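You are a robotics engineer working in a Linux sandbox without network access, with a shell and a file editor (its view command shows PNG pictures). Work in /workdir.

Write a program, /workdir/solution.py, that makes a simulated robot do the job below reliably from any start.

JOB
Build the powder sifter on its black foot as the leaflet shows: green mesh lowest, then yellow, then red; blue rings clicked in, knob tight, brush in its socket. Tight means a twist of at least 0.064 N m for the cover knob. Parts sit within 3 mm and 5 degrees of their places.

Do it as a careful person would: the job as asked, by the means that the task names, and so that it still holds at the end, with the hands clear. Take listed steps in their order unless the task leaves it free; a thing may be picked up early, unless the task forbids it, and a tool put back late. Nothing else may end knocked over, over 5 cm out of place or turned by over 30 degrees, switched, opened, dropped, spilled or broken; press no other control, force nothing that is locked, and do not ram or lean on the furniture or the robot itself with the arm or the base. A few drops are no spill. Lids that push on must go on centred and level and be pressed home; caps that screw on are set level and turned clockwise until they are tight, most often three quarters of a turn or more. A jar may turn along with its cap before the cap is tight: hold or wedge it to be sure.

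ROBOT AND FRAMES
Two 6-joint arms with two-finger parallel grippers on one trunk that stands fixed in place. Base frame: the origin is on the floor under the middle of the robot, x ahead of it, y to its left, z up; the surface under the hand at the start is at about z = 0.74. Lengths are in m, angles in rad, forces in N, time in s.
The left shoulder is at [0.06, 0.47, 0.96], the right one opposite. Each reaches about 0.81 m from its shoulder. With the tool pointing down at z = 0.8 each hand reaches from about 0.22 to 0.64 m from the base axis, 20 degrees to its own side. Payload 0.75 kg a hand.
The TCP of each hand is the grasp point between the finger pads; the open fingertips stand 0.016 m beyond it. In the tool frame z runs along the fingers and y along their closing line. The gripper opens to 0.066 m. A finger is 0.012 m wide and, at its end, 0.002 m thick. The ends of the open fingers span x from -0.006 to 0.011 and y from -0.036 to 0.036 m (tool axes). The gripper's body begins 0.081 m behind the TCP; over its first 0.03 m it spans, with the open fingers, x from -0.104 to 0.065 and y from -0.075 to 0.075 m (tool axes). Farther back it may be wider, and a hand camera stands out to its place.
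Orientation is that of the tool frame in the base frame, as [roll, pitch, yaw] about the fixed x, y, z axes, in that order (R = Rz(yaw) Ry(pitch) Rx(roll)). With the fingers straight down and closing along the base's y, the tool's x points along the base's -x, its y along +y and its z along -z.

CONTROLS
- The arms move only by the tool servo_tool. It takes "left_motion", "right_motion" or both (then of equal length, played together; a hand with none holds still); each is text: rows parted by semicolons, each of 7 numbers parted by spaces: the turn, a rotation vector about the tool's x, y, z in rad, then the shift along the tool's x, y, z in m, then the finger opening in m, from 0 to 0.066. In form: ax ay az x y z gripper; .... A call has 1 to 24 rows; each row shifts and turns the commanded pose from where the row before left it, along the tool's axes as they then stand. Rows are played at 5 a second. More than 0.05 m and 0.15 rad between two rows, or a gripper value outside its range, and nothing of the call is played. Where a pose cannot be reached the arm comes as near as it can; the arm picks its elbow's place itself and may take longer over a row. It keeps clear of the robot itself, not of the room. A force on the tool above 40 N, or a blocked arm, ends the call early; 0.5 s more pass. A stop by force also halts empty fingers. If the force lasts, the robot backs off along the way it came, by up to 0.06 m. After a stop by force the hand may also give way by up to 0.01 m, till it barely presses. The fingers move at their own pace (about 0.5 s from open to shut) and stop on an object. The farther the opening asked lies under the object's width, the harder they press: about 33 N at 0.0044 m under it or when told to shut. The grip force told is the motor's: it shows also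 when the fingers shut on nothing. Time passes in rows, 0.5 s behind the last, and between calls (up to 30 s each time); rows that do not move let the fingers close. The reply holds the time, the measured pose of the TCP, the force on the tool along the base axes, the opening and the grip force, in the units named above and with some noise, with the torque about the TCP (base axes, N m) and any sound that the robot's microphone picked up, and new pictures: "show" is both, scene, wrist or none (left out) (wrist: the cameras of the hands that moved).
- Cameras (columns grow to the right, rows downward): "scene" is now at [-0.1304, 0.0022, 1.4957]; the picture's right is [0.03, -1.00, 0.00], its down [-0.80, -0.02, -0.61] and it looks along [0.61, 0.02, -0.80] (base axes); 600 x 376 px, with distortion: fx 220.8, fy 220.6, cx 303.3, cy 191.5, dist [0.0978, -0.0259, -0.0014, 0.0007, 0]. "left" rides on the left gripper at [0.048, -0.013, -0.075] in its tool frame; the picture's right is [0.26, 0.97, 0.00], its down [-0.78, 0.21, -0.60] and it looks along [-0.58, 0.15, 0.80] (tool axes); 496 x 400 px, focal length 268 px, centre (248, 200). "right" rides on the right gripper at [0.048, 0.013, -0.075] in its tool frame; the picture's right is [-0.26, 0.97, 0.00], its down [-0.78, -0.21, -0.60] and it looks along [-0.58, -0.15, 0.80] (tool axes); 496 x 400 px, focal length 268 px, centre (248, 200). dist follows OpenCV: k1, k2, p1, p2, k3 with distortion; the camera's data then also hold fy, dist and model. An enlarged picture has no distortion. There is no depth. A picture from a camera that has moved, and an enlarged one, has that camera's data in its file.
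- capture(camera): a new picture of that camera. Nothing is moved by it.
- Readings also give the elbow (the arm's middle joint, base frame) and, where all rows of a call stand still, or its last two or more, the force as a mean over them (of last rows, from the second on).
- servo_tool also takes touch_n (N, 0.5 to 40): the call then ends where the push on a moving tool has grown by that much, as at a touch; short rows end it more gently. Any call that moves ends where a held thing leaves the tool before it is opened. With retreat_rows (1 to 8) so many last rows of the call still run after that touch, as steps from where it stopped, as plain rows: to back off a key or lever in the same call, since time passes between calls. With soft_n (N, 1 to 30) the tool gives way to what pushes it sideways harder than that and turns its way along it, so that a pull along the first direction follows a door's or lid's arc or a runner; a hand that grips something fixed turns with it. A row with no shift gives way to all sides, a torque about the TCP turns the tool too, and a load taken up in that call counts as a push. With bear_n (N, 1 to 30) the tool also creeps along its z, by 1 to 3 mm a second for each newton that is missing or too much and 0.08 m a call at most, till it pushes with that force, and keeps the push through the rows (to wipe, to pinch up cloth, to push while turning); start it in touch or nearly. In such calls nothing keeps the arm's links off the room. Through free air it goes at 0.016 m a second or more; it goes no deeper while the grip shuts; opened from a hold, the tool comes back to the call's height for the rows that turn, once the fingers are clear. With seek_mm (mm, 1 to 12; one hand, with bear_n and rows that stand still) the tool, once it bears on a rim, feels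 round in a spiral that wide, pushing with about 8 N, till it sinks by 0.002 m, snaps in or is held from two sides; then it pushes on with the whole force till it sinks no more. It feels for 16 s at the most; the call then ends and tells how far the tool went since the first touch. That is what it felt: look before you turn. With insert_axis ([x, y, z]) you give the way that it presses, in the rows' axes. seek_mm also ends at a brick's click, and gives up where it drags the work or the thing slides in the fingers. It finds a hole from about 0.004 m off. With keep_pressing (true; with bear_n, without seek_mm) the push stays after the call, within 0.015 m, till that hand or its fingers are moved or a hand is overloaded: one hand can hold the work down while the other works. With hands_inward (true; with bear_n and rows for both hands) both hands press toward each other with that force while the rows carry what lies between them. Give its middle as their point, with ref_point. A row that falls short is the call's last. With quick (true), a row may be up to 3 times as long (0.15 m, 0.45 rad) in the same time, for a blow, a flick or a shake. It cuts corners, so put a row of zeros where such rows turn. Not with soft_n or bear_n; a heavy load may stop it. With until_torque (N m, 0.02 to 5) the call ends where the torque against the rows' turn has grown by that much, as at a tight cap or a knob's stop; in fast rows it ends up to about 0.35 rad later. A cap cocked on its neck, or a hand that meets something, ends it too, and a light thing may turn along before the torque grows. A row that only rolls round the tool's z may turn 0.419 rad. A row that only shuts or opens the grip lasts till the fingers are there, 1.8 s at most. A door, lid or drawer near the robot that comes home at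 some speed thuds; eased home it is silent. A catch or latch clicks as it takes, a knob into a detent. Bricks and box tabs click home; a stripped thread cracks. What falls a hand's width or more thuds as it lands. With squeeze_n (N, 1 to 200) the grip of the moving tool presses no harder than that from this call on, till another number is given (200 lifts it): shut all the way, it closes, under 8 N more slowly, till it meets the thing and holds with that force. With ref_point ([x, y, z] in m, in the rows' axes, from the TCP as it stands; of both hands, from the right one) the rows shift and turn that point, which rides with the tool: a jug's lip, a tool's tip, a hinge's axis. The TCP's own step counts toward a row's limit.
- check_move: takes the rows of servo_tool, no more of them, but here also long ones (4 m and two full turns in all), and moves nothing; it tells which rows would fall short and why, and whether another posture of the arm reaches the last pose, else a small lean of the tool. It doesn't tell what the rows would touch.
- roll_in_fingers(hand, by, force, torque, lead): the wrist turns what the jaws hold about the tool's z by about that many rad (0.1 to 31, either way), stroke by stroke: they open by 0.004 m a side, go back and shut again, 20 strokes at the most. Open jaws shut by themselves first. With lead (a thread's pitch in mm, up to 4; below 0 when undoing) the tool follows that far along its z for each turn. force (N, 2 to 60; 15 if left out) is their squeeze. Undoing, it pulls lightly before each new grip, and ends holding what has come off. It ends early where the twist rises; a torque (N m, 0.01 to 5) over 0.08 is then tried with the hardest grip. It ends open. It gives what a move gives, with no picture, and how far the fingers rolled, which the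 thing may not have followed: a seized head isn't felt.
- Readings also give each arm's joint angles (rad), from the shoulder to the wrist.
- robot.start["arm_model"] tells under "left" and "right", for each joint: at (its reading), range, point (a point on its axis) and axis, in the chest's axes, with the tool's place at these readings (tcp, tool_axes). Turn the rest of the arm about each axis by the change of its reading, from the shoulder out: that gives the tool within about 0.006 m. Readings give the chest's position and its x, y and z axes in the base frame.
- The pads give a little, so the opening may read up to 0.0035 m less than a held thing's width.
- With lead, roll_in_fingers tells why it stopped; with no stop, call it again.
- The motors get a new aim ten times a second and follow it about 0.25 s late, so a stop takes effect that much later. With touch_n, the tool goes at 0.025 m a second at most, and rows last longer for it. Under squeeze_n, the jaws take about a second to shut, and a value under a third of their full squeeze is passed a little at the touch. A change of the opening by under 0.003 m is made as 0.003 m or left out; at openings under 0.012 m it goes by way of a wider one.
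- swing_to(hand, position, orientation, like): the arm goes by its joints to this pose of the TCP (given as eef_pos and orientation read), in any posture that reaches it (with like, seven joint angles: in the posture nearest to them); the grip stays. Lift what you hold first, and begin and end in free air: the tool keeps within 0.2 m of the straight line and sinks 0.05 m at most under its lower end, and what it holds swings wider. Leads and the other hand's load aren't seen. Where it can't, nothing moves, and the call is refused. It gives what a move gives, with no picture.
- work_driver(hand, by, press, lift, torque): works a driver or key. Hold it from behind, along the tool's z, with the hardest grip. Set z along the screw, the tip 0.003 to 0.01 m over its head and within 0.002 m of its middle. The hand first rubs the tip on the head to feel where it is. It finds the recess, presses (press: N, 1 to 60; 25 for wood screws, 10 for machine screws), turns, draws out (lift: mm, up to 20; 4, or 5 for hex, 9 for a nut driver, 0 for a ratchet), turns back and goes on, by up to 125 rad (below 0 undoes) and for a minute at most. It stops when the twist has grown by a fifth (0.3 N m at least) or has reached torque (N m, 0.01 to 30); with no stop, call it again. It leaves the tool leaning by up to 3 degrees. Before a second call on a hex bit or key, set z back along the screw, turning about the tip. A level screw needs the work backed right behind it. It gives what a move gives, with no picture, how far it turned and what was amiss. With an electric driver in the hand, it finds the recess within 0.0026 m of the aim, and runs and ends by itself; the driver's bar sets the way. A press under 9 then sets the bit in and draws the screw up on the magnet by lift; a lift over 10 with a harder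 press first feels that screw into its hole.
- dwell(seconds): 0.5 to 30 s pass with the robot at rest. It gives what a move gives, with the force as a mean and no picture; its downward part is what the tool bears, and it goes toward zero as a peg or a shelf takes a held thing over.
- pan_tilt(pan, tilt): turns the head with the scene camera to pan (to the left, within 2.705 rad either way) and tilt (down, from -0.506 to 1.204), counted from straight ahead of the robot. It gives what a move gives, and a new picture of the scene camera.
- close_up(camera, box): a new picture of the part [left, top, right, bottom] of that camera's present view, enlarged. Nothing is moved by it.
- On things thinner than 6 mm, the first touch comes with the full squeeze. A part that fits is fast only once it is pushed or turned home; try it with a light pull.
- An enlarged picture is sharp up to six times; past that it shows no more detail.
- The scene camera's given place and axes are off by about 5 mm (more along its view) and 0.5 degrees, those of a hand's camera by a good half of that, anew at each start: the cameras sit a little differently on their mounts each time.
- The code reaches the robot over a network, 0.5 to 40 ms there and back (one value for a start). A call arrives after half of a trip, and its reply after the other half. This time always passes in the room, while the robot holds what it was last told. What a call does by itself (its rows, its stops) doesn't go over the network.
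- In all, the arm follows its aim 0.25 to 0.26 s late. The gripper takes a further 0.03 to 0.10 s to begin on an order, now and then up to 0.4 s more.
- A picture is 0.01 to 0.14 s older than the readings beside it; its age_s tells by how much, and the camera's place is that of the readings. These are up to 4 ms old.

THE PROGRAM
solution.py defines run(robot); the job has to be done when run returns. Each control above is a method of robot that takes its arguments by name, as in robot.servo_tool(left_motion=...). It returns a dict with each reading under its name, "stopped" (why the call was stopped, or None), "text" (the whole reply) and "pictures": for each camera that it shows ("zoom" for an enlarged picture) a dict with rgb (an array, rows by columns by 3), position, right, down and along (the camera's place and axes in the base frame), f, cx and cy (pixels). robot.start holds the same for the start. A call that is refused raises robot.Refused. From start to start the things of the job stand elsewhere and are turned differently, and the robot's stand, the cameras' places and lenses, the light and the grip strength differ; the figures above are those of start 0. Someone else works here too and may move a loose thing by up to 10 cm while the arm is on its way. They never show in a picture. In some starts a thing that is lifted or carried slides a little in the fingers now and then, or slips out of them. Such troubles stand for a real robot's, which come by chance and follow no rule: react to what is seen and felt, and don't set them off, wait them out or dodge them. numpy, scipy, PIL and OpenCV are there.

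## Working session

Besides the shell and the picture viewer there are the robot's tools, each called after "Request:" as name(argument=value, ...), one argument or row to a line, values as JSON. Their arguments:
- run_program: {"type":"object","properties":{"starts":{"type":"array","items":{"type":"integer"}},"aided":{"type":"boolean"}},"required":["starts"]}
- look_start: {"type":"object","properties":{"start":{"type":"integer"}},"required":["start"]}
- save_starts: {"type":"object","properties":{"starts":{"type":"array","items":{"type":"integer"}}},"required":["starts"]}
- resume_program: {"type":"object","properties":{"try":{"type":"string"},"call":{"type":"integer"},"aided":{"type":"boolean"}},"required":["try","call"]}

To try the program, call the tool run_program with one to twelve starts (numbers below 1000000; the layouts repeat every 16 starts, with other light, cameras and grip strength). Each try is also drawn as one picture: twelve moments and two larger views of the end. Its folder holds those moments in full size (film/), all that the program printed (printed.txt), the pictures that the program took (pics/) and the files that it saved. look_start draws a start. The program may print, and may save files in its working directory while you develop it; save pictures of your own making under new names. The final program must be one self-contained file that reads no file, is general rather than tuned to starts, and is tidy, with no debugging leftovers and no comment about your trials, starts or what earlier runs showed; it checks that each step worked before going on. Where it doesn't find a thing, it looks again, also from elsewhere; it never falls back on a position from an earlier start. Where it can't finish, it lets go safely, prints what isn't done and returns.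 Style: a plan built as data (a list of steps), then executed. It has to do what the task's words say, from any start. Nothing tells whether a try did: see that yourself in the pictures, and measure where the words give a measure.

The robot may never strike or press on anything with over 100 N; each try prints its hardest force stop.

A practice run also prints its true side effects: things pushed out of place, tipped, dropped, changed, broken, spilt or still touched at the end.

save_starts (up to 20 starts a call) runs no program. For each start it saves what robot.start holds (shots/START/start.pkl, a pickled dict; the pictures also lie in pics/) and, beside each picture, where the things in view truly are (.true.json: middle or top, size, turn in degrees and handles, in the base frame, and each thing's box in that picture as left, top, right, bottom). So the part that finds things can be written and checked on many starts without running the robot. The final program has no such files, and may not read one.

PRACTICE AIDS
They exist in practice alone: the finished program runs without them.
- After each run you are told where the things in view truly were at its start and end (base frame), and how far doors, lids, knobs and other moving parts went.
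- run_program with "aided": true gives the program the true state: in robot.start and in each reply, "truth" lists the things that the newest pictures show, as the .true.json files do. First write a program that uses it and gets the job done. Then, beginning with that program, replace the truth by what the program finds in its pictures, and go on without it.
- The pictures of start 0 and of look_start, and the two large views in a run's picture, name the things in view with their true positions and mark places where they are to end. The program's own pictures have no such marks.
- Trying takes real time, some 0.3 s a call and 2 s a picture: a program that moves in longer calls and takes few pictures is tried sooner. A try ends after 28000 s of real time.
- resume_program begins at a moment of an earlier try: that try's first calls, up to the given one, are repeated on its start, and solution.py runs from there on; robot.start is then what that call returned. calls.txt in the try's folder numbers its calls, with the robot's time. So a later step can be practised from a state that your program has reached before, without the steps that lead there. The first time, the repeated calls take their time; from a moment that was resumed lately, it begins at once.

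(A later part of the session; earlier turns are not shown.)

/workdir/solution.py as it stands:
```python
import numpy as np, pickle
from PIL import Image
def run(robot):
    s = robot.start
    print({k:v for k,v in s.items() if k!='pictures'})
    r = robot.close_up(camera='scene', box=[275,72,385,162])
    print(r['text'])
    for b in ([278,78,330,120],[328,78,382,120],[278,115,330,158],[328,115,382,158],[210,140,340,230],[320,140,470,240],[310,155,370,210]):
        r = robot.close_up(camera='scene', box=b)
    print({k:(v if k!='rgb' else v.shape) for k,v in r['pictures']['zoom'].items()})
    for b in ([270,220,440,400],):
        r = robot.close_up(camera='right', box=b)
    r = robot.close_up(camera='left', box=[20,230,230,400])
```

View /workdir/runs/001_start0/pics/001_zoom.png

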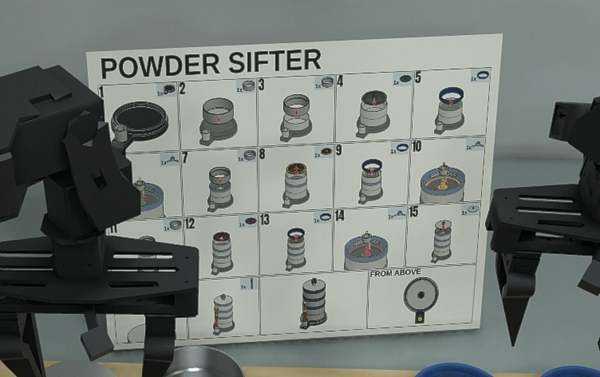

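View /workdir/runs/001_start0/pics/006_zoom.png

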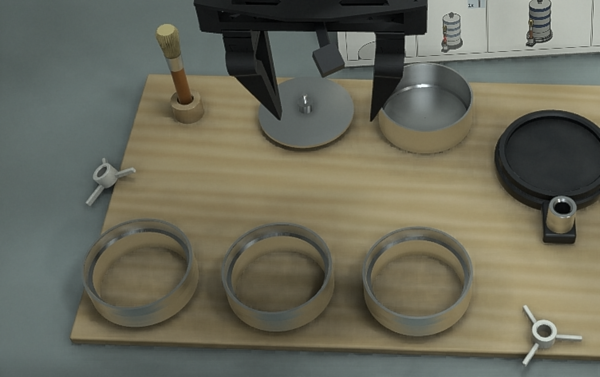

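View /workdir/runs/001_start0/pics/007_zoom.png

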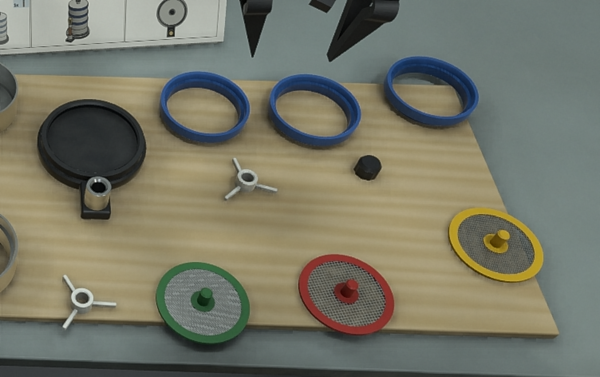

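View /workdir/runs/001_start0/pics/009_zoom.png

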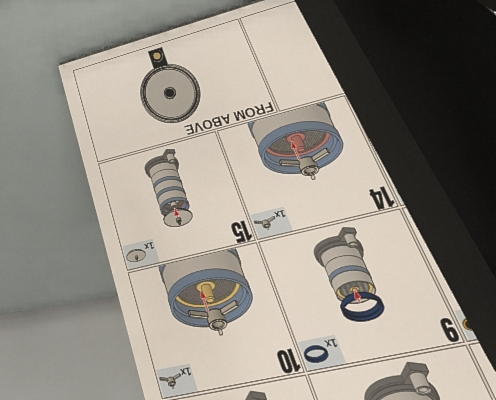

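View /workdir/runs/001_start0/film.png

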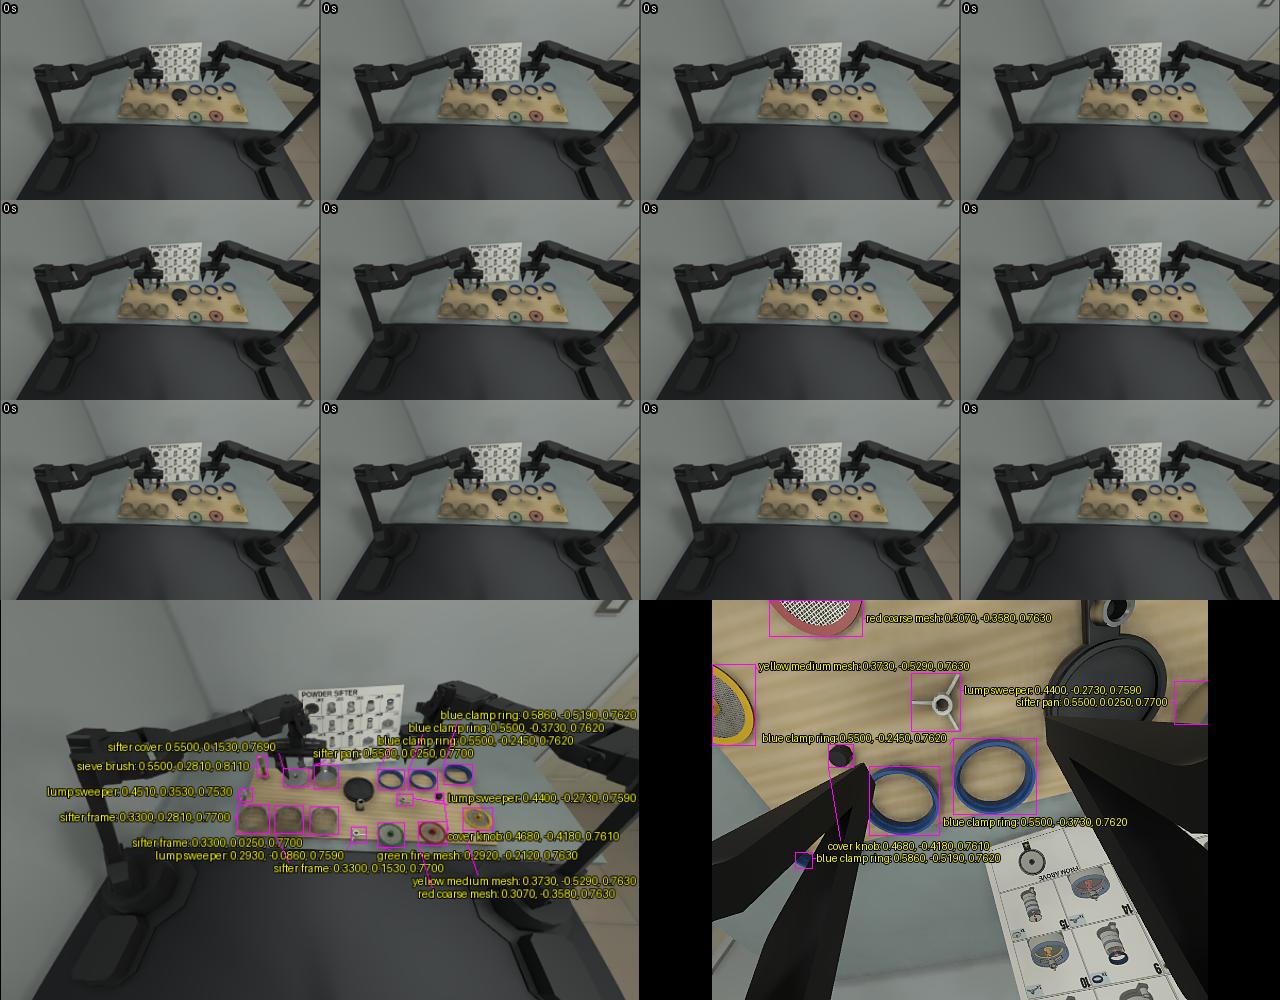

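```bash
cd /workdir; cat shots/1/pics/000_scene.true.json | head -c 1500; echo; python3 - <<'EOF'
import json
for s in range(16):
    t=json.load(open(f'shots/{s}/pics/000_scene.true.json'))
    items = t if isinstance(t,list) else t.get('things',t)
    print('--',s)
    for o in sorted(items,key=lambda o:o['name']):
        print('   ',o['name'],o['centre'],o['yaw'],o['tilt'],o['foot_top_z'], {k:v for k,v in o.items() if k not in('name','centre','yaw','tilt','foot_top_z','size','box')} or '')
EOF
```

```text
{"time_s": 0.0, "things": [{"name": "sifter pan", "centre": [0.6, 0.125, 0.77], "size": [0.1, 0.1, 0.036], "yaw": -90.0, "tilt": 0, "foot_top_z": [0.752, 0.788], "box": [267, 173, 292, 195]}, {"name": "sifter frame", "centre": [0.363, 0.079, 0.77], "size": [0.1, 0.1, 0.037], "yaw": 94.0, "tilt": 0, "foot_top_z": [0.752, 0.789], "box": [271, 217, 301, 246]}, {"name": "green fine mesh", "centre": [0.336, -0.057, 0.763], "size": [0.093, 0.093, 0.022], "yaw": 53.0, "tilt": 0, "foot_top_z": [0.752, 0.774], "box": [312, 230, 339, 254]}, {"name": "lump sweeper", "centre": [0.491, 0.168, 0.759], "size": [0.054, 0.063, 0.014], "yaw": -102.0, "tilt": 0, "foot_top_z": [0.752, 0.766], "box": [257, 199, 273, 212]}, {"name": "sifter frame", "centre": [0.333, 0.249, 0.77], "size": [0.1, 0.1, 0.037], "yaw": 8.0, "tilt": 0, "foot_top_z": [0.752, 0.789], "box": [219, 223, 252, 254]}, {"name": "yellow medium mesh", "centre": [0.436, -0.424, 0.763], "size": [0.093, 0.093, 0.022], "yaw": 28.0, "tilt": 0, "foot_top_z": [0.752, 0.774], "box": [412, 210, 440, 231]}, {"name": "lump sweeper", "centre": [0.494, 0.409, 0.759], "size": [0.054, 0.063, 0.014], "yaw": -117.0, "tilt": 0, "foot_top_z": [0.752, 0.766], "box": [194, 197, 210, 208]}, {"name": "sifter frame", "centre": [0.38, 0.381, 0.77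], "size": [0.1, 0.1, 0.037], "yaw": -90.0, "tilt": 0, "foot_top_z": [0.752, 0.789], "box": [184, 213, 217, 241]}, {"name": "red coarse mesh", "centre": [0.345, -0.251, 0.763], "size": [0.093, 0.093, 0.022], "yaw"
-- 0
    blue clamp ring [0.55, -0.245, 0.762] -90.0 0 [0.752, 0.771] 
    blue clamp ring [0.55, -0.373, 0.762] -90.0 0 [0.752, 0.771] 
    blue clamp ring [0.586, -0.519, 0.762] -49.0 0 [0.752, 0.771] 
    cover knob [0.468, -0.418, 0.761] -178.0 0 [0.752, 0.77] 
    green fine mesh [0.292, -0.212, 0.763] 30.0 0 [0.752, 0.774] 
    lump sweeper [0.293, -0.086, 0.759] 28.0 0 [0.752, 0.766] 
    lump sweeper [0.451, 0.353, 0.753] 150.0 28 [0.728, 0.778] 
    lump sweeper [0.44, -0.273, 0.759] 133.0 0 [0.752, 0.766] 
    red coarse mesh [0.307, -0.358, 0.763] 102.0 0 [0.752, 0.774] 
    sieve brush [0.55, 0.281, 0.811] -90.0 0 [0.752, 0.871] 
    sifter cover [0.55, 0.153, 0.769] -90.0 0 [0.752, 0.786] 
    sifter frame [0.33, 0.025, 0.77] -90.0 0 [0.752, 0.789] 
    sifter frame [0.33, 0.153, 0.77] -90.0 0 [0.752, 0.789] 
    sifter frame [0.33, 0.281, 0.77] -90.0 0 [0.752, 0.789] 
    sifter pan [0.55, 0.025, 0.77] -90.0 0 [0.752, 0.788] 
    yellow medium mesh [0.373, -0.529, 0.763] -6.0 0 [0.752, 0.774] 
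-- 1
    blue clamp ring [0.6, -0.145, 0.762] -90.0 0 [0.752, 0.771] 
    blue clamp ring [0.6, -0.273, 0.762] -90.0 0 [0.752, 0.771] 
    blue clamp ring [0.609, -0.436, 0.762] -109.0 0 [0.752, 0.771] 
    cover knob [0.488, -0.112, 0.761] -92.0 0 [0.752, 0.77] 
    green fine mesh [0.336, -0.057, 0.763] 53.0 0 [0.752, 0.774] 
    lump sweeper [0.491, 0.168, 0.759] -102.0 0 [0.752, 0.766] 
    lump sweeper [0.494, 0.409, 0.759] -117.0 0 [0.752, 0.766] 
    lump sweeper [0.318, -0.362, 0.759] 119.0 0 [0.752, 0.766] 
    red coarse mesh [0.345, -0.251, 0.763] 87.0 0 [0.752, 0.774] 
    sieve brush [0.6, 0.381, 0.811] -90.0 0 [0.752, 0.871] 
    sifter cover [0.545, 0.29, 0.769] -98.0 0 [0.752, 0.786] 
    sifter frame [0.363, 0.079, 0.77] 94.0 0 [0.752, 0.789] 
    sifter frame [0.333, 0.249, 0.77] 8.0 0 [0.752, 0.789] 
    sifter frame [0.38, 0.381, 0.77] -90.0 0 [0.752, 0.789] 
    sifter pan [0.6, 0.125, 0.77] -90.0 0 [0.752, 0.788] 
    yellow medium mesh [0.436, -0.424, 0.763] 28.0 0 [0.752, 0.774] 
-- 2
    blue clamp ring [0.6, -0.145, 0.762] -90.0 0 [0.752, 0.771] 
    blue clamp ring [0.6, -0.273, 0.762] -90.0 0 [0.752, 0.771] 
    blue clamp ring [0.591, -0.416, 0.762] 163.0 0 [0.752, 0.771] 
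    cover knob [0.474, -0.375, 0.761] 31.0 0 [0.752, 0.77] 
    green fine mesh [0.341, -0.091, 0.763] -59.0 0 [0.752, 0.774] 
    lump sweeper [0.666, 0.438, 0.757] -151.0 24 [0.74, 0.775] 
    lump sweeper [0.483, 0.44, 0.759] 110.0 0 [0.752, 0.766] 
    lump sweeper [0.489, -0.184, 0.759] 81.0 0 [0.752, 0.766] 
    red coarse mesh [0.348, -0.234, 0.763] 136.0 0 [0.752, 0.774] 
    sieve brush [0.6, 0.381, 0.811] -90.0 0 [0.752, 0.871] 
    sifter cover [0.495, 0.269, 0.769] 179.0 0 [0.752, 0.786] 
    sifter frame [0.334, 0.093, 0.77] 35.0 0 [0.752, 0.789] 
    sifter frame [0.38, 0.253, 0.77] -90.0 0 [0.752, 0.789] 
    sifter frame [0.346, 0.448, 0.766] -98.0 11 [0.736, 0.797] 
    sifter pan [0.6, 0.125, 0.77] -90.0 0 [0.752, 0.788] 
    yellow medium mesh [0.369, -0.45, 0.763] 85.0 0 [0.752, 0.774] 
-- 3
    blue clamp ring [0.6, -0.145, 0.762] -90.0 0 [0.752, 0.771] 
    blue clamp ring [0.6, -0.273, 0.762] -90.0 0 [0.752, 0.771] 
    blue clamp ring [0.59, -0.442, 0.762] -106.0 0 [0.752, 0.771] 
    cover knob [0.463, -0.453, 0.761] 14.0 0 [0.752, 0.77] 
    green fine mesh [0.333, -0.143, 0.763] -137.0 0 [0.752, 0.774] 
    lump sweeper [0.488, 0.401, 0.759] 56.0 0 [0.752, 0.766] 
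    lump sweeper [0.459, 0.107, 0.759] -1.0 0 [0.752, 0.766] 
    lump sweeper [0.373, 0.003, 0.759] 106.0 0 [0.752, 0.766] 
    red coarse mesh [0.356, -0.292, 0.763] -62.0 0 [0.752, 0.774] 
    sieve brush [0.6, 0.381, 0.811] -90.0 0 [0.752, 0.871] 
    sifter cover [0.572, 0.259, 0.769] -157.0 0 [0.752, 0.786] 
    sifter frame [0.336, 0.126, 0.77] -84.0 0 [0.752, 0.789] 
    sifter frame [0.38, 0.253, 0.77] -90.0 0 [0.752, 0.789] 
    sifter frame [0.38, 0.381, 0.77] -90.0 0 [0.752, 0.789] 
    sifter pan [0.6, 0.125, 0.77] -90.0 0 [0.752, 0.788] 
    yellow medium mesh [0.344, -0.431, 0.763] 148.0 0 [0.752, 0.774] 
-- 4
    blue clamp ring [0.6, -0.145, 0.762] -90.0 0 [0.752, 0.771] 
    blue clamp ring [0.6, -0.273, 0.762] -90.0 0 [0.752, 0.771] 
    blue clamp ring [0.62, -0.462, 0.76] 34.0 13 [0.735, 0.784] 
    cover knob [0.358, -0.418, 0.761] 20.0 0 [0.752, 0.77] 
    green fine mesh [0.34, -0.083, 0.763] -26.0 0 [0.752, 0.774] 
    lump sweeper [0.48, 0.119, 0.759] -114.0 0 [0.752, 0.766] 
    lump sweeper [0.488, 0.293, 0.759] -88.0 0 [0.752, 0.766] 
    lump sweeper [0.311, -0.346, 0.757] -88.0 18 [0.74, 0.773] 
    red coarse mesh [0.45, -0.322, 0.763] 91.0 0 [0.752, 0.774] 
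    sieve brush [0.6, 0.381, 0.811] -90.0 0 [0.752, 0.871] 
    sifter cover [0.627, 0.276, 0.769] 8.0 0 [0.752, 0.786] 
    sifter frame [0.344, 0.062, 0.77] 121.0 0 [0.752, 0.789] 
    sifter frame [0.38, 0.253, 0.77] -90.0 0 [0.752, 0.789] 
    sifter frame [0.487, 0.437, 0.77] -151.0 0 [0.752, 0.789] 
    sifter pan [0.6, 0.125, 0.77] -90.0 0 [0.752, 0.788] 
    yellow medium mesh [0.478, -0.445, 0.763] -1.0 0 [0.752, 0.774] 
-- 5
    blue clamp ring [0.6, -0.245, 0.762] -90.0 0 [0.752, 0.771] 
    blue clamp ring [0.6, -0.373, 0.762] -90.0 0 [0.752, 0.771] 
    blue clamp ring [0.663, -0.564, 0.757] 40.0 9 [0.739, 0.775] 
    cover knob [0.464, -0.396, 0.761] -46.0 0 [0.752, 0.77] 
    green fine mesh [0.38, -0.245, 0.763] -90.0 0 [0.752, 0.774] 
    lump sweeper [0.488, 0.173, 0.759] -93.0 0 [0.752, 0.766] 
    lump sweeper [0.502, 0.339, 0.76] -128.0 20 [0.74, 0.78] 
    lump sweeper [0.355, -0.136, 0.759] -72.0 0 [0.752, 0.766] 
    red coarse mesh [0.349, -0.388, 0.763] 9.0 0 [0.752, 0.774] 
    sieve brush [0.6, 0.281, 0.811] -90.0 0 [0.752, 0.871] 
    sifter cover [0.609, 0.18, 0.769] 13.0 0 [0.752, 0.786] 
    sifter frame [0.38, 0.025, 0.77] -90.0 0 [0.752, 0.789] 
    sifter frame [0.338, 0.19, 0.77] -38.0 0 [0.752, 0.789] 
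    sifter frame [0.339, 0.351, 0.766] -64.0 10 [0.739, 0.793] 
    sifter pan [0.6, 0.025, 0.77] -90.0 0 [0.752, 0.788] 
    yellow medium mesh [0.416, -0.542, 0.763] 176.0 0 [0.752, 0.774] 
-- 6
    blue clamp ring [0.55, -0.145, 0.762] -90.0 0 [0.752, 0.771] 
    blue clamp ring [0.55, -0.273, 0.762] -90.0 0 [0.752, 0.771] 
    blue clamp ring [0.526, -0.466, 0.76] 6.0 14 [0.737, 0.784] 
    cover knob [0.431, -0.316, 0.761] 48.0 0 [0.752, 0.77] 
    green fine mesh [0.278, -0.106, 0.763] -12.0 0 [0.752, 0.774] 
    lump sweeper [0.44, 0.182, 0.759] -90.0 0 [0.752, 0.766] 
    lump sweeper [0.467, 0.415, 0.759] -177.0 0 [0.752, 0.766] 
    lump sweeper [0.392, -0.134, 0.759] -32.0 0 [0.752, 0.766] 
    red coarse mesh [0.316, -0.252, 0.763] 91.0 0 [0.752, 0.774] 
    sieve brush [0.55, 0.381, 0.811] -90.0 0 [0.752, 0.871] 
    sifter cover [0.558, 0.292, 0.769] 8.0 0 [0.752, 0.786] 
    sifter frame [0.303, 0.089, 0.77] 139.0 0 [0.752, 0.789] 
    sifter frame [0.33, 0.253, 0.77] -90.0 0 [0.752, 0.789] 
    sifter frame [0.339, 0.41, 0.77] 127.0 0 [0.752, 0.789] 
    sifter pan [0.55, 0.125, 0.77] -90.0 0 [0.752, 0.788] 
    yellow medium mesh [0.372, -0.438, 0.763] 10.0 0 [0.752, 0.774] 
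-- 7
    blue clamp ring [0.6, -0.145, 0.762] -90.0 0 [0.752, 0.771] 
    blue clamp ring [0.6, -0.273, 0.762] -90.0 0 [0.752, 0.771] 
    blue clamp ring [0.644, -0.464, 0.757] -33.0 10 [0.736, 0.779] 
    cover knob [0.512, -0.363, 0.761] 26.0 0 [0.752, 0.77] 
    green fine mesh [0.38, -0.145, 0.763] -90.0 0 [0.752, 0.774] 
    lump sweeper [0.516, 0.41, 0.759] 89.0 0 [0.752, 0.766] 
    lump sweeper [0.626, 0.442, 0.759] -93.0 29 [0.74, 0.778] 
    lump sweeper [0.39, -0.022, 0.759] -86.0 0 [0.752, 0.766] 
    red coarse mesh [0.33, -0.277, 0.763] 26.0 0 [0.752, 0.774] 
    sieve brush [0.6, 0.381, 0.811] -90.0 0 [0.752, 0.871] 
    sifter cover [0.627, 0.287, 0.769] 83.0 0 [0.752, 0.786] 
    sifter frame [0.361, 0.086, 0.77] 87.0 0 [0.752, 0.789] 
    sifter frame [0.332, 0.236, 0.77] -7.0 0 [0.752, 0.789] 
    sifter frame [0.367, 0.428, 0.77] -113.0 0 [0.752, 0.789] 
    sifter pan [0.523, 0.144, 0.77] -164.0 0 [0.752, 0.788] 
    yellow medium mesh [0.388, -0.454, 0.763] 71.0 0 [0.752, 0.774] 
-- 8
    blue clamp ring [0.65, -0.145, 0.762] -90.0 0 [0.752, 0.771] 
    blue clamp ring [0.65, -0.273, 0.762] -90.0 0 [0.752, 0.771] 
    blue clamp ring [0.669, -0.434, 0.762] -66.0 0 [0.752, 0.771] 
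    cover knob [0.564, -0.326, 0.761] 56.0 0 [0.752, 0.77] 
    green fine mesh [0.403, -0.126, 0.763] 139.0 0 [0.752, 0.774] 
    lump sweeper [0.53, 0.146, 0.759] -48.0 0 [0.752, 0.766] 
    lump sweeper [0.532, 0.306, 0.759] 26.0 0 [0.752, 0.766] 
    lump sweeper [0.532, -0.182, 0.759] 38.0 0 [0.752, 0.766] 
    red coarse mesh [0.391, -0.268, 0.763] 168.0 0 [0.752, 0.774] 
    sieve brush [0.65, 0.381, 0.811] -90.0 0 [0.752, 0.871] 
    sifter cover [0.65, 0.253, 0.769] -90.0 0 [0.752, 0.786] 
    sifter frame [0.407, 0.057, 0.77] -27.0 0 [0.752, 0.789] 
    sifter frame [0.411, 0.213, 0.77] -173.0 0 [0.752, 0.789] 
    sifter frame [0.515, 0.451, 0.768] 13.0 14 [0.736, 0.8] 
    sifter pan [0.65, 0.125, 0.77] -90.0 0 [0.752, 0.788] 
    yellow medium mesh [0.451, -0.403, 0.763] 0.0 0 [0.752, 0.774] 
-- 9
    blue clamp ring [0.6, -0.195, 0.762] -90.0 0 [0.752, 0.771] 
    blue clamp ring [0.6, -0.323, 0.762] -90.0 0 [0.752, 0.771] 
    blue clamp ring [0.615, -0.513, 0.761] 175.0 16 [0.737, 0.786] 
    cover knob [0.381, -0.11, 0.761] -121.0 0 [0.752, 0.77] 
    green fine mesh [0.38, -0.195, 0.763] -90.0 0 [0.752, 0.774] 
    lump sweeper [0.476, 0.136, 0.759] 5.0 0 [0.752, 0.766] 
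    lump sweeper [0.518, 0.31, 0.759] 33.0 0 [0.752, 0.766] 
    lump sweeper [0.476, -0.483, 0.759] 171.0 0 [0.752, 0.766] 
    red coarse mesh [0.37, -0.343, 0.763] 19.0 0 [0.752, 0.774] 
    sieve brush [0.6, 0.331, 0.811] -90.0 0 [0.752, 0.871] 
    sifter cover [0.6, 0.203, 0.769] -90.0 0 [0.752, 0.786] 
    sifter frame [0.354, 0.009, 0.77] 170.0 0 [0.752, 0.789] 
    sifter frame [0.38, 0.203, 0.77] -90.0 0 [0.752, 0.789] 
    sifter frame [0.38, 0.331, 0.77] -90.0 0 [0.752, 0.789] 
    sifter pan [0.6, 0.075, 0.77] -90.0 0 [0.752, 0.788] 
    yellow medium mesh [0.368, -0.501, 0.763] 24.0 0 [0.752, 0.774] 
-- 10
    blue clamp ring [0.6, -0.095, 0.762] -90.0 0 [0.752, 0.771] 
    blue clamp ring [0.6, -0.223, 0.762] -90.0 0 [0.752, 0.771] 
    blue clamp ring [0.597, -0.389, 0.762] 79.0 0 [0.752, 0.771] 
    cover knob [0.44, -0.239, 0.761] 52.0 0 [0.752, 0.77] 
    green fine mesh [0.368, -0.085, 0.763] -70.0 0 [0.752, 0.774] 
    lump sweeper [0.436, 0.154, 0.759] -104.0 0 [0.752, 0.766] 
    lump sweeper [0.521, 0.436, 0.759] 139.0 0 [0.752, 0.766] 
    lump sweeper [0.481, -0.126, 0.759] -153.0 0 [0.752, 0.766] 
    red coarse mesh [0.346, -0.211, 0.763] 86.0 0 [0.752, 0.774] 
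    sieve brush [0.6, 0.431, 0.811] -90.0 0 [0.752, 0.871] 
    sifter cover [0.647, 0.337, 0.769] 12.0 0 [0.752, 0.786] 
    sifter frame [0.331, 0.054, 0.77] -2.0 0 [0.752, 0.789] 
    sifter frame [0.363, 0.284, 0.77] 136.0 0 [0.752, 0.789] 
    sifter frame [0.337, 0.487, 0.766] 69.0 11 [0.735, 0.797] 
    sifter pan [0.504, 0.293, 0.77] 178.0 0 [0.752, 0.788] 
    yellow medium mesh [0.379, -0.418, 0.761] 129.0 14 [0.735, 0.787] 
-- 11
    blue clamp ring [0.6, -0.245, 0.762] -90.0 0 [0.752, 0.771] 
    blue clamp ring [0.6, -0.373, 0.762] -90.0 0 [0.752, 0.771] 
    blue clamp ring [0.668, -0.531, 0.758] 167.0 11 [0.738, 0.778] 
    cover knob [0.434, -0.456, 0.761] -26.0 0 [0.752, 0.77] 
    green fine mesh [0.38, -0.245, 0.763] -90.0 0 [0.752, 0.774] 
    lump sweeper [0.478, -0.238, 0.759] 82.0 0 [0.752, 0.766] 
    lump sweeper [0.497, 0.343, 0.759] 114.0 0 [0.752, 0.766] 
    lump sweeper [0.342, -0.531, 0.759] -106.0 0 [0.752, 0.766] 
    red coarse mesh [0.38, -0.373, 0.763] -90.0 0 [0.752, 0.774] 
    sieve brush [0.6, 0.281, 0.811] -90.0 0 [0.752, 0.871] 
    sifter cover [0.509, 0.069, 0.769] -67.0 0 [0.752, 0.786] 
    sifter frame [0.38, 0.025, 0.77] -90.0 0 [0.752, 0.789] 
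    sifter frame [0.38, 0.153, 0.77] -90.0 0 [0.752, 0.789] 
    sifter frame [0.347, 0.348, 0.766] 40.0 11 [0.737, 0.796] 
    sifter pan [0.364, -0.103, 0.77] -71.0 0 [0.752, 0.788] 
    yellow medium mesh [0.467, -0.541, 0.763] 2.0 0 [0.752, 0.774] 
-- 12
    blue clamp ring [0.6, -0.195, 0.762] -90.0 0 [0.752, 0.771] 
    blue clamp ring [0.6, -0.323, 0.762] -90.0 0 [0.752, 0.771] 
    blue clamp ring [0.653, -0.517, 0.757] 148.0 9 [0.737, 0.777] 
    cover knob [0.505, -0.425, 0.761] -57.0 0 [0.752, 0.77] 
    green fine mesh [0.332, -0.091, 0.763] 66.0 0 [0.752, 0.774] 
    lump sweeper [0.457, 0.057, 0.759] -172.0 0 [0.752, 0.766] 
    lump sweeper [0.547, 0.396, 0.759] 75.0 0 [0.752, 0.766] 
    lump sweeper [0.443, -0.207, 0.759] -49.0 0 [0.752, 0.766] 
    red coarse mesh [0.38, -0.323, 0.763] -90.0 0 [0.752, 0.774] 
    sieve brush [0.6, 0.331, 0.811] -90.0 0 [0.752, 0.871] 
    sifter cover [0.639, 0.234, 0.769] 59.0 0 [0.752, 0.786] 
    sifter frame [0.335, 0.058, 0.77] -7.0 0 [0.752, 0.789] 
    sifter frame [0.38, 0.203, 0.77] -90.0 0 [0.752, 0.789] 
    sifter frame [0.38, 0.331, 0.77] -90.0 0 [0.752, 0.789] 
    sifter pan [0.6, 0.075, 0.77] -90.0 0 [0.752, 0.788] 
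    yellow medium mesh [0.38, -0.475, 0.763] -22.0 0 [0.752, 0.774] 
-- 13
    blue clamp ring [0.6, -0.145, 0.762] -90.0 0 [0.752, 0.771] 
    blue clamp ring [0.6, -0.273, 0.762] -90.0 0 [0.752, 0.771] 
    blue clamp ring [0.652, -0.413, 0.762] 63.0 0 [0.752, 0.771] 
    cover knob [0.529, -0.389, 0.761] -128.0 0 [0.752, 0.77] 
    green fine mesh [0.346, -0.099, 0.763] -161.0 0 [0.752, 0.774] 
    lump sweeper [0.498, 0.216, 0.759] 0.0 0 [0.752, 0.766] 
    lump sweeper [0.531, 0.377, 0.759] -137.0 0 [0.752, 0.766] 
    lump sweeper [0.453, -0.236, 0.759] 7.0 0 [0.752, 0.766] 
    red coarse mesh [0.329, -0.266, 0.763] -22.0 0 [0.752, 0.774] 
    sieve brush [0.6, 0.381, 0.811] -90.0 0 [0.752, 0.871] 
    sifter cover [0.6, 0.253, 0.769] -90.0 0 [0.752, 0.786] 
    sifter frame [0.343, 0.051, 0.77] 56.0 0 [0.752, 0.789] 
    sifter frame [0.38, 0.253, 0.77] -90.0 0 [0.752, 0.789] 
    sifter frame [0.398, 0.453, 0.768] -21.0 13 [0.735, 0.8] 
    sifter pan [0.6, 0.125, 0.77] -90.0 0 [0.752, 0.788] 
    yellow medium mesh [0.387, -0.438, 0.763] 71.0 0 [0.752, 0.774] 
-- 14
    blue clamp ring [0.6, -0.095, 0.762] -90.0 0 [0.752, 0.771] 
    blue clamp ring [0.6, -0.223, 0.762] -90.0 0 [0.752, 0.771] 
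    blue clamp ring [0.664, -0.359, 0.761] 114.0 15 [0.734, 0.788] 
    cover knob [0.518, -0.364, 0.761] 148.0 0 [0.752, 0.77] 
    green fine mesh [0.353, 0.04, 0.763] 78.0 0 [0.752, 0.774] 
    lump sweeper [0.52, 0.306, 0.759] 142.0 0 [0.752, 0.766] 
    lump sweeper [0.515, 0.423, 0.759] -88.0 0 [0.752, 0.766] 
    lump sweeper [0.483, -0.214, 0.759] -20.0 0 [0.752, 0.766] 
    red coarse mesh [0.377, -0.194, 0.763] 95.0 0 [0.752, 0.774] 
    sieve brush [0.6, 0.431, 0.811] -90.0 0 [0.752, 0.871] 
    sifter cover [0.658, 0.351, 0.769] -177.0 0 [0.752, 0.786] 
    sifter frame [0.38, 0.175, 0.77] -90.0 0 [0.752, 0.789] 
    sifter frame [0.38, 0.331, 0.77] 107.0 0 [0.752, 0.789] 
    sifter frame [0.35, 0.491, 0.767] -91.0 11 [0.736, 0.798] 
    sifter pan [0.6, 0.175, 0.77] -90.0 0 [0.752, 0.788] 
    yellow medium mesh [0.414, -0.419, 0.761] 178.0 13 [0.739, 0.783] 
-- 15
    blue clamp ring [0.6, -0.145, 0.762] -90.0 0 [0.752, 0.771] 
    blue clamp ring [0.6, -0.273, 0.762] -90.0 0 [0.752, 0.771] 
    blue clamp ring [0.669, -0.445, 0.757] 58.0 9 [0.738, 0.775] 
    cover knob [0.49, -0.287, 0.761] 32.0 0 [0.752, 0.77] 
    green fine mesh [0.38, -0.145, 0.763] -90.0 0 [0.752, 0.774] 
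    lump sweeper [0.492, 0.412, 0.759] 110.0 0 [0.752, 0.766] 
    lump sweeper [0.446, 0.289, 0.759] 131.0 0 [0.752, 0.766] 
    lump sweeper [0.538, -0.43, 0.759] 36.0 0 [0.752, 0.766] 
    red coarse mesh [0.38, -0.273, 0.763] -90.0 0 [0.752, 0.774] 
    sieve brush [0.6, 0.381, 0.811] -90.0 0 [0.752, 0.871] 
    sifter cover [0.654, 0.298, 0.769] 86.0 0 [0.752, 0.786] 
    sifter frame [0.354, -0.014, 0.77] 101.0 0 [0.752, 0.789] 
    sifter frame [0.595, 0.148, 0.77] 104.0 0 [0.752, 0.789] 
    sifter frame [0.356, 0.403, 0.77] -8.0 0 [0.752, 0.789] 
    sifter pan [0.376, 0.118, 0.77] -1.0 0 [0.752, 0.788] 
    yellow medium mesh [0.353, -0.437, 0.763] -168.0 0 [0.752, 0.774] 
```

```bash
cd /workdir; ls shots/1/pics; python3 - <<'EOF'
from PIL import Image
W=Image.new('RGB',(1800,1500))
for i,s in enumerate([1,2,4,5,7,8,10,14,15]):
    im=Image.open(f'shots/{s}/pics/000_scene.png').crop((150,60,500,320)).resize((600,446),Image.LANCZOS)
    W.paste(im,((i%3)*600,(i//3)*450))
W.crop((0,0,1800,1350)).save('pics/m.png')
EOF
```

```text
000_left.json
000_left.png
000_left.true.json
000_right.json
000_right.png
000_right.true.json
000_scene.json
000_scene.png
000_scene.true.json
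```

View /workdir/pics/m.png

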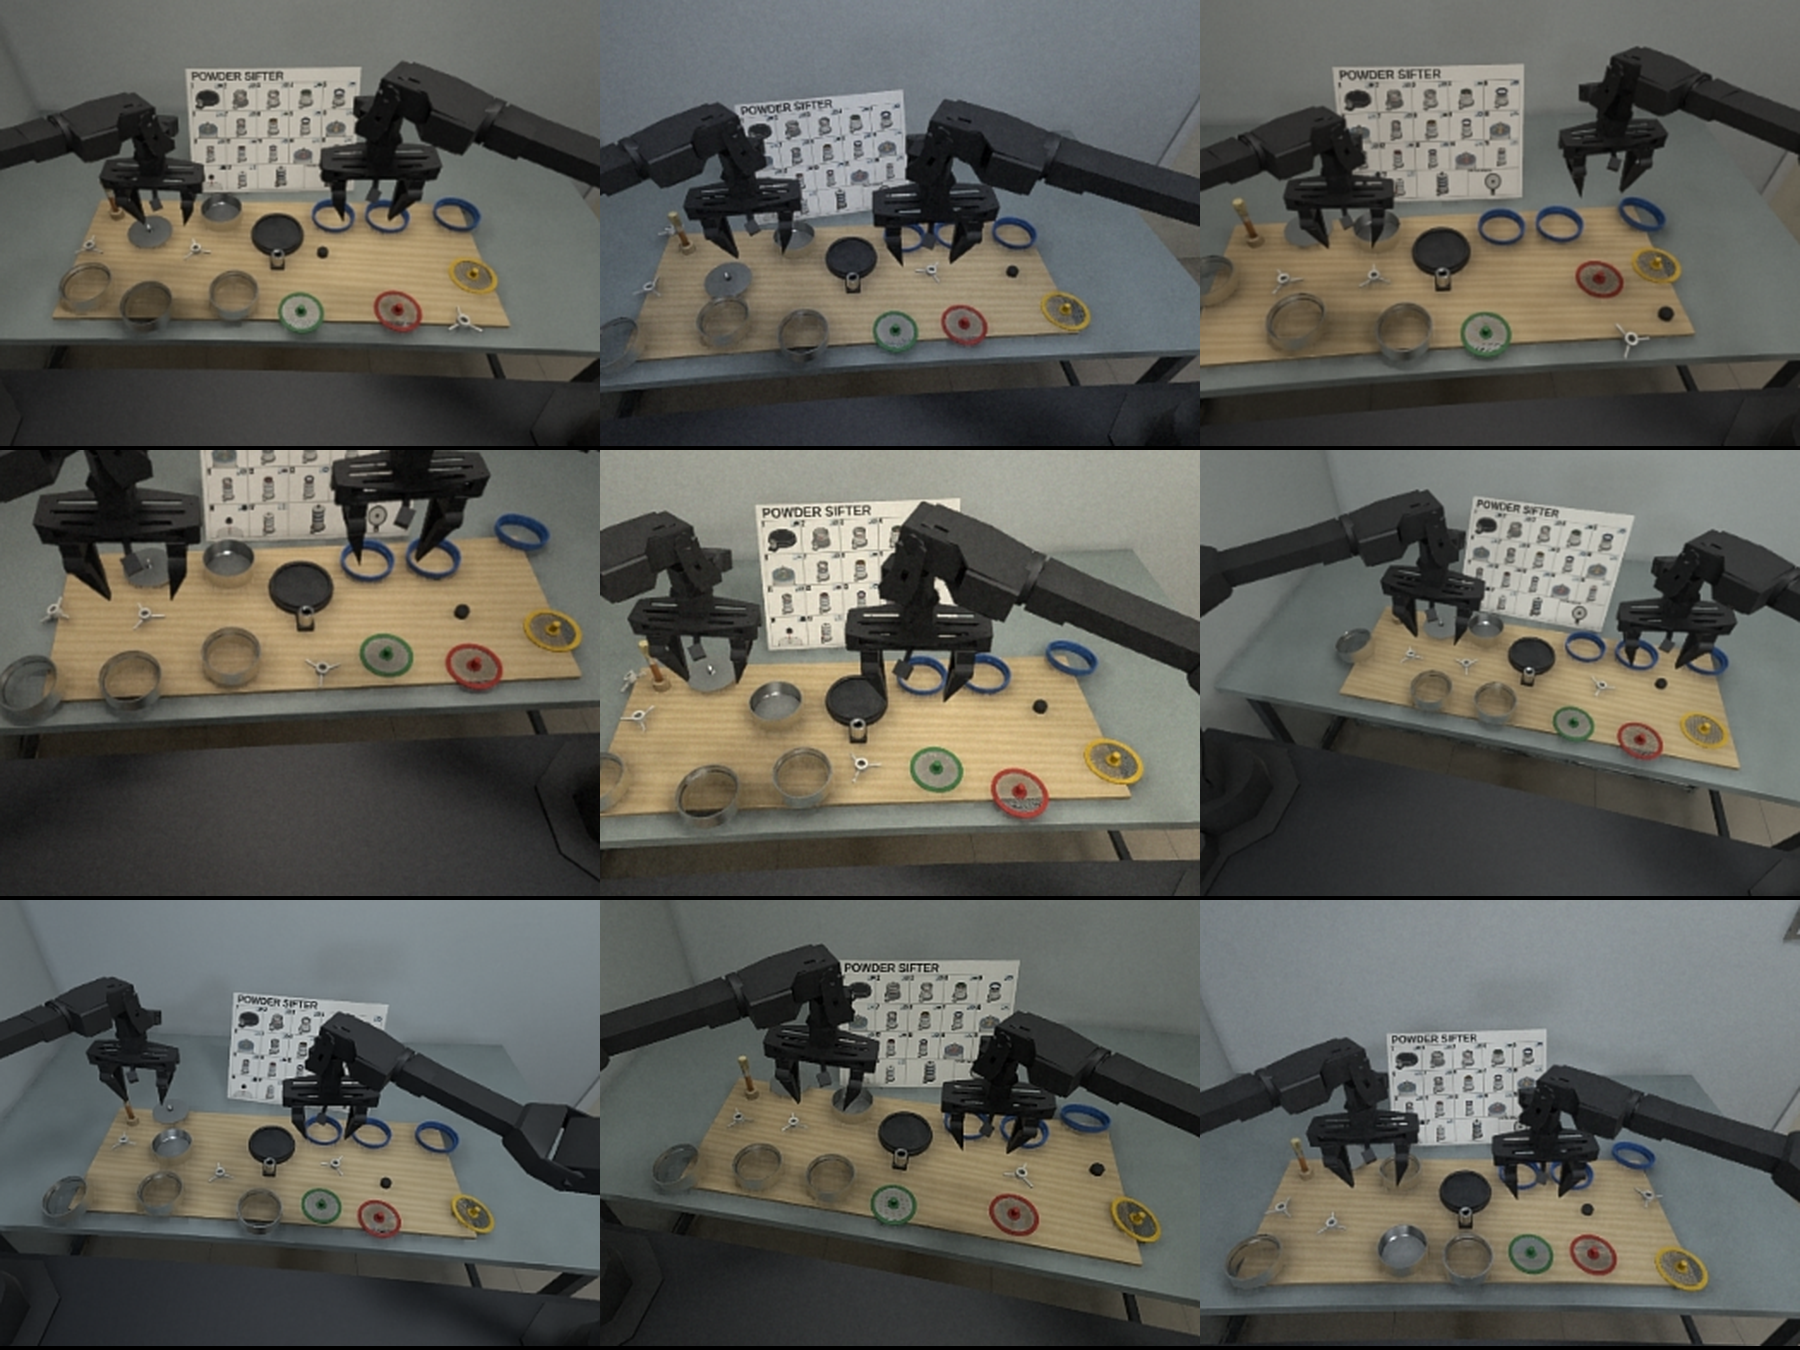

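```bash
mkdir -p /workdir/dev; cd /workdir; cat > dev/x_base.py <<'EOF'
import numpy as np, pickle, time
from scipy.spatial.transform import Rotation as Rot
np.set_printoptions(precision=4, suppress=True, linewidth=200)
LOG=[]
def keep(tag, r):
    d={k:v for k,v in r.items() if k!='text'}
    LOG.append((tag,d))
    return r
def dump():
    pickle.dump(LOG,open('log.pkl','wb'))
def pose(r,h):
    return np.array(r[h+'_eef_pos']), Rot.from_euler('xyz', r[h+'_orientation']).as_matrix()
DOWN=np.diag([-1.,1,-1])
def down(yaw=0,pitch=0):
    return Rot.from_euler('z',yaw).as_matrix()@Rot.from_euler('y',pitch).as_matrix()@DOWN
def rows(p0,R0,p1,R1,g,step=0.04,rstep=0.14,n=None):
    rv=Rot.from_matrix(R0.T@R1).as_rotvec()
    if n is None:
        n=max(1,int(np.ceil(max(np.linalg.norm(p1-p0)/step,np.linalg.norm(rv)/rstep))))
    out=[];R=R0
    for i in range(n):
        d=R.T@(p1-p0)/n
        out.append(list(rv/n)+list(d)+[g])
        R=R@Rot.from_rotvec(rv/n).as_matrix()
    return out
def txt(rs): return '; '.join(' '.join('%.5f'%v for v in r) for r in rs)
EOF
cat > dev/x1.py <<'EOF'
def run(robot):
    r=robot.start
    cmd={h:pose(r,h) for h in('left','right')}
    def go(h,p,R,g=0.066,**kw):
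        nonlocal r
        rs=rows(*cmd[h],np.array(p),R,g)
        while rs:
            r=robot.servo_tool(**{h+'_motion':txt(rs[:24])},**kw); rs=rs[24:]
        cmd[h]=(np.array(p),R)
        q,Q=pose(r,h)
        print(h,'t',r['t'],'err',(q-p)*1000,np.degrees(Rot.from_matrix(Q@R.T).as_rotvec()),r['stopped'],r[h+'_wrist_force'],r[h+'_joint angles'])
        return r
    go('left',[0.35,0.35,1.0],down())
    print(r['text'])
    go('right',[0.40,-0.4,1.0],down())
    for i in range(3):
        r=robot.servo_tool(left_motion='0 0 0 0 0 0 0.066'); print(r['t'],r['left_eef_pos'],r['left_orientation'])
    for i in range(8):
        go('left',[0.35+0.001*(i+1),0.35,1.0],down())
    for i in range(8):
        go('left',[0.358,0.35+0.001*(i+1),1.0],down())
    for i in range(8):
        go('left',[0.358,0.358,1.0+0.001*(i+1)],down())
    robot.capture(camera='scene')
    robot.close_up(camera='scene', box=[275,72,385,162])
    # leaflet by the hand camera
    go('right',[0.52,-0.1,0.95],down(0,-1.7))
    robot.capture(camera='right')
    robot.capture(camera='scene')
    go('right',[0.52,-0.1,0.95],down(0,-0.9))
    robot.capture(camera='right')
EOF
cat dev/x_base.py dev/x1.py > solution.py
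```

```text
(no output)
```

Request:
run_program(
  starts=[0],
)

```text
start 0: the program ran to its end; ended at 28 s after 36 calls; force stops 0; side effects: none; picture: runs/003_start0/film.png
truly, at the start (base frame, m): sifter pan middle [0.55, 0.025, 0.77], turned -90.0 degrees; sifter frame middle [0.33, 0.025, 0.77], turned -90.0 degrees; green fine mesh middle [0.292, -0.212, 0.763], turned 30.0 degrees; lump sweeper middle [0.293, -0.086, 0.759], turned 28.0 degrees; sifter frame middle [0.33, 0.153, 0.77], turned -90.0 degrees; yellow medium mesh middle [0.373, -0.529, 0.763], turned -6.0 degrees; lump sweeper middle [0.451, 0.353, 0.753], turned 150.0 degrees; sifter frame middle [0.33, 0.281, 0.77], turned -90.0 degrees; red coarse mesh middle [0.307, -0.358, 0.763], turned 102.0 degrees; lump sweeper middle [0.44, -0.273, 0.759], turned 133.0 degrees; sifter cover middle [0.55, 0.153, 0.769], turned -90.0 degrees; sieve brush middle [0.55, 0.281, 0.811], turned -90.0 degrees; blue clamp ring middle [0.55, -0.245, 0.762], turned -90.0 degrees; blue clamp ring middle [0.55, -0.373, 0.762], turned -90.0 degrees; blue clamp ring middle [0.586, -0.519, 0.762], turned -49.0 degrees; cover knob middle [0.468, -0.418, 0.761], turned -178.0 degrees
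truly, at the end (base frame, m): sifter pan middle [0.55, 0.025, 0.77], turned -90.0 degrees; sifter frame middle [0.33, 0.025, 0.77], turned -90.0 degrees; green fine mesh middle [0.292, -0.212, 0.763], turned 30.0 degrees; lump sweeper middle [0.293, -0.086, 0.759], turned 28.0 degrees; sifter frame middle [0.33, 0.153, 0.77], turned -90.0 degrees; yellow medium mesh middle [0.373, -0.529, 0.763], turned -6.0 degrees; lump sweeper middle [0.451, 0.353, 0.753], turned 150.0 degrees; sifter frame middle [0.33, 0.281, 0.77], turned -90.0 degrees; red coarse mesh middle [0.307, -0.358, 0.763], turned 102.0 degrees; lump sweeper middle [0.44, -0.273, 0.759], turned 133.0 degrees; sifter cover middle [0.55, 0.153, 0.769], turned -90.0 degrees; sieve brush middle [0.55, 0.281, 0.811], turned -90.0 degrees; blue clamp ring middle [0.55, -0.245, 0.762], turned -90.0 degrees; blue clamp ring middle [0.55, -0.373, 0.762], turned -90.0 degrees; blue clamp ring middle [0.586, -0.519, 0.762], turned -49.0 degrees; cover knob middle [0.468, -0.418, 0.761], turned -178.0 degrees
 0.382]
left t 11.3 err [-3.5  0.  -0.6] [-0.4921 -0.2296  0.0903] None [-6.4, 2.2, -3.5] [0.382, -0.117, 0.0, 1.909, 0.007, 1.344, 0.382]
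left t 12.1 err [-2.8  0.5 -0.5] [-0.4921 -0.2296  0.0903] None [-6.4, 1.4, -3.5] [0.379, -0.117, 0.0, 1.908, 0.007, 1.344, 0.377]
left t 12.8 err [-2.2  0.2 -0.6] [-0.492  -0.3442  0.0898] None [-3.2, 0.4, -1.0] [0.375, -0.117, 0.0, 1.908, 0.007, 1.344, 0.374]
left t 13.5 err [-1.9 -0.1 -0.5] [-0.4923 -0.3439  0.0219] None [-4.0, 0.2, -1.6] [0.372, -0.117, 0.0, 1.908, 0.007, 1.344, 0.372]
left t 14.2 err [-1.4  0.1 -0.6] [-0.4923 -0.3439  0.0219] None [0.4, -0.4, -0.9] [0.368, -0.117, 0.0, 1.908, 0.007, 1.344, 0.367]
left t 14.9 err [-1.2 -0.5 -0.6] [-0.4923 -0.3439  0.0219] None [-0.2, -0.3, -1.6] [0.367, -0.117, 0.0, 1.908, 0.007, 1.344, 0.365]
left t 15.6 err [-0.7 -0.1 -0.3] [-0.492  -0.3442  0.0898] None [1.6, -0.4, 2.0] [0.363, -0.117, 0.0, 1.908, 0.007, 1.344, 0.361]
left t 16.3 err [-0.5  0.1 -0.5] [-0.492  -0.3442  0.0898] None [4.0, -2.0, 3.8] [0.36, -0.117, 0.0, 1.908, 0.007, 1.344, 0.358]
left t 17.1 err [-0.6 -0.9 -0.6] [-0.4921 -0.2296  0.0903] None [4.3, -2.0, 2.4] [0.36, -0.117, 0.0, 1.908, 0.007, 1.344, 0.358]
left t 17.8 err [-0.6 -0.7 -1.6] [-0.4921 -0.2296  0.0903] None [2.1, -1.0, -1.3] [0.358, -0.117, 0.0, 1.908, 0.007, 1.344, 0.358]
left t 18.5 err [-1.  -0.4 -2.6] [-0.4922 -0.115   0.0908] None [0.2, -0.2, -2.4] [0.358, -0.117, 0.0, 1.908, 0.007, 1.346, 0.356]
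left t 19.2 err [-1.3  0.  -3.5] [-0.3778  0.1143  0.0916] None [1.1, -0.1, -2.3] [0.358, -0.117, 0.0, 1.908, 0.007, 1.349, 0.356]
left t 19.9 err [-2.   0.  -4.3] [-0.3206  0.1716  0.0917] None [-1.6, 0.9, -3.4] [0.358, -0.117, 0.0, 1.908, 0.007, 1.353, 0.356]
left t 20.6 err [-2.   0.  -5.1] [-0.3206  0.1716  0.0917] None [0.0, -0.1, -3.8] [0.358, -0.117, 0.0, 1.908, 0.007, 1.354, 0.356]
left t 21.4 err [-2.5 -0.1 -5.7] [-0.3208  0.4008  0.0924] None [-1.3, -0.1, -4.8] [0.358, -0.117, 0.0, 1.906, 0.007, 1.358, 0.356]
left t 22.1 err [-2.2  0.2 -5.5] [-0.3207  0.2862  0.0921] None [-1.8, 0.4, -4.8] [0.358, -0.117, 0.0, 1.902, 0.007, 1.361, 0.356]
left t 22.8 err [-2.4  0.  -5.8] [-0.3208  0.4008  0.0924] None [0.4, -0.7, -5.1] [0.358, -0.117, 0.0, 1.901, 0.007, 1.365, 0.356]
right t 25.9 err [ 1.5 -2.7 -0.5] [-0.3713  0.4927 -0.3106] None [-4.2, -7.0, 4.5] [0.951, 0.737, 0.0, 1.642, -2.119, 1.258, 2.499]
right t 27.8 err [ -0.5  -0.4 -13.9] [-1.3198  0.5534  0.0596] None [-0.7, -1.1, -5.0] [0.885, 0.548, 0.0, 1.445, -1.016, 0.799, 1.489]
```

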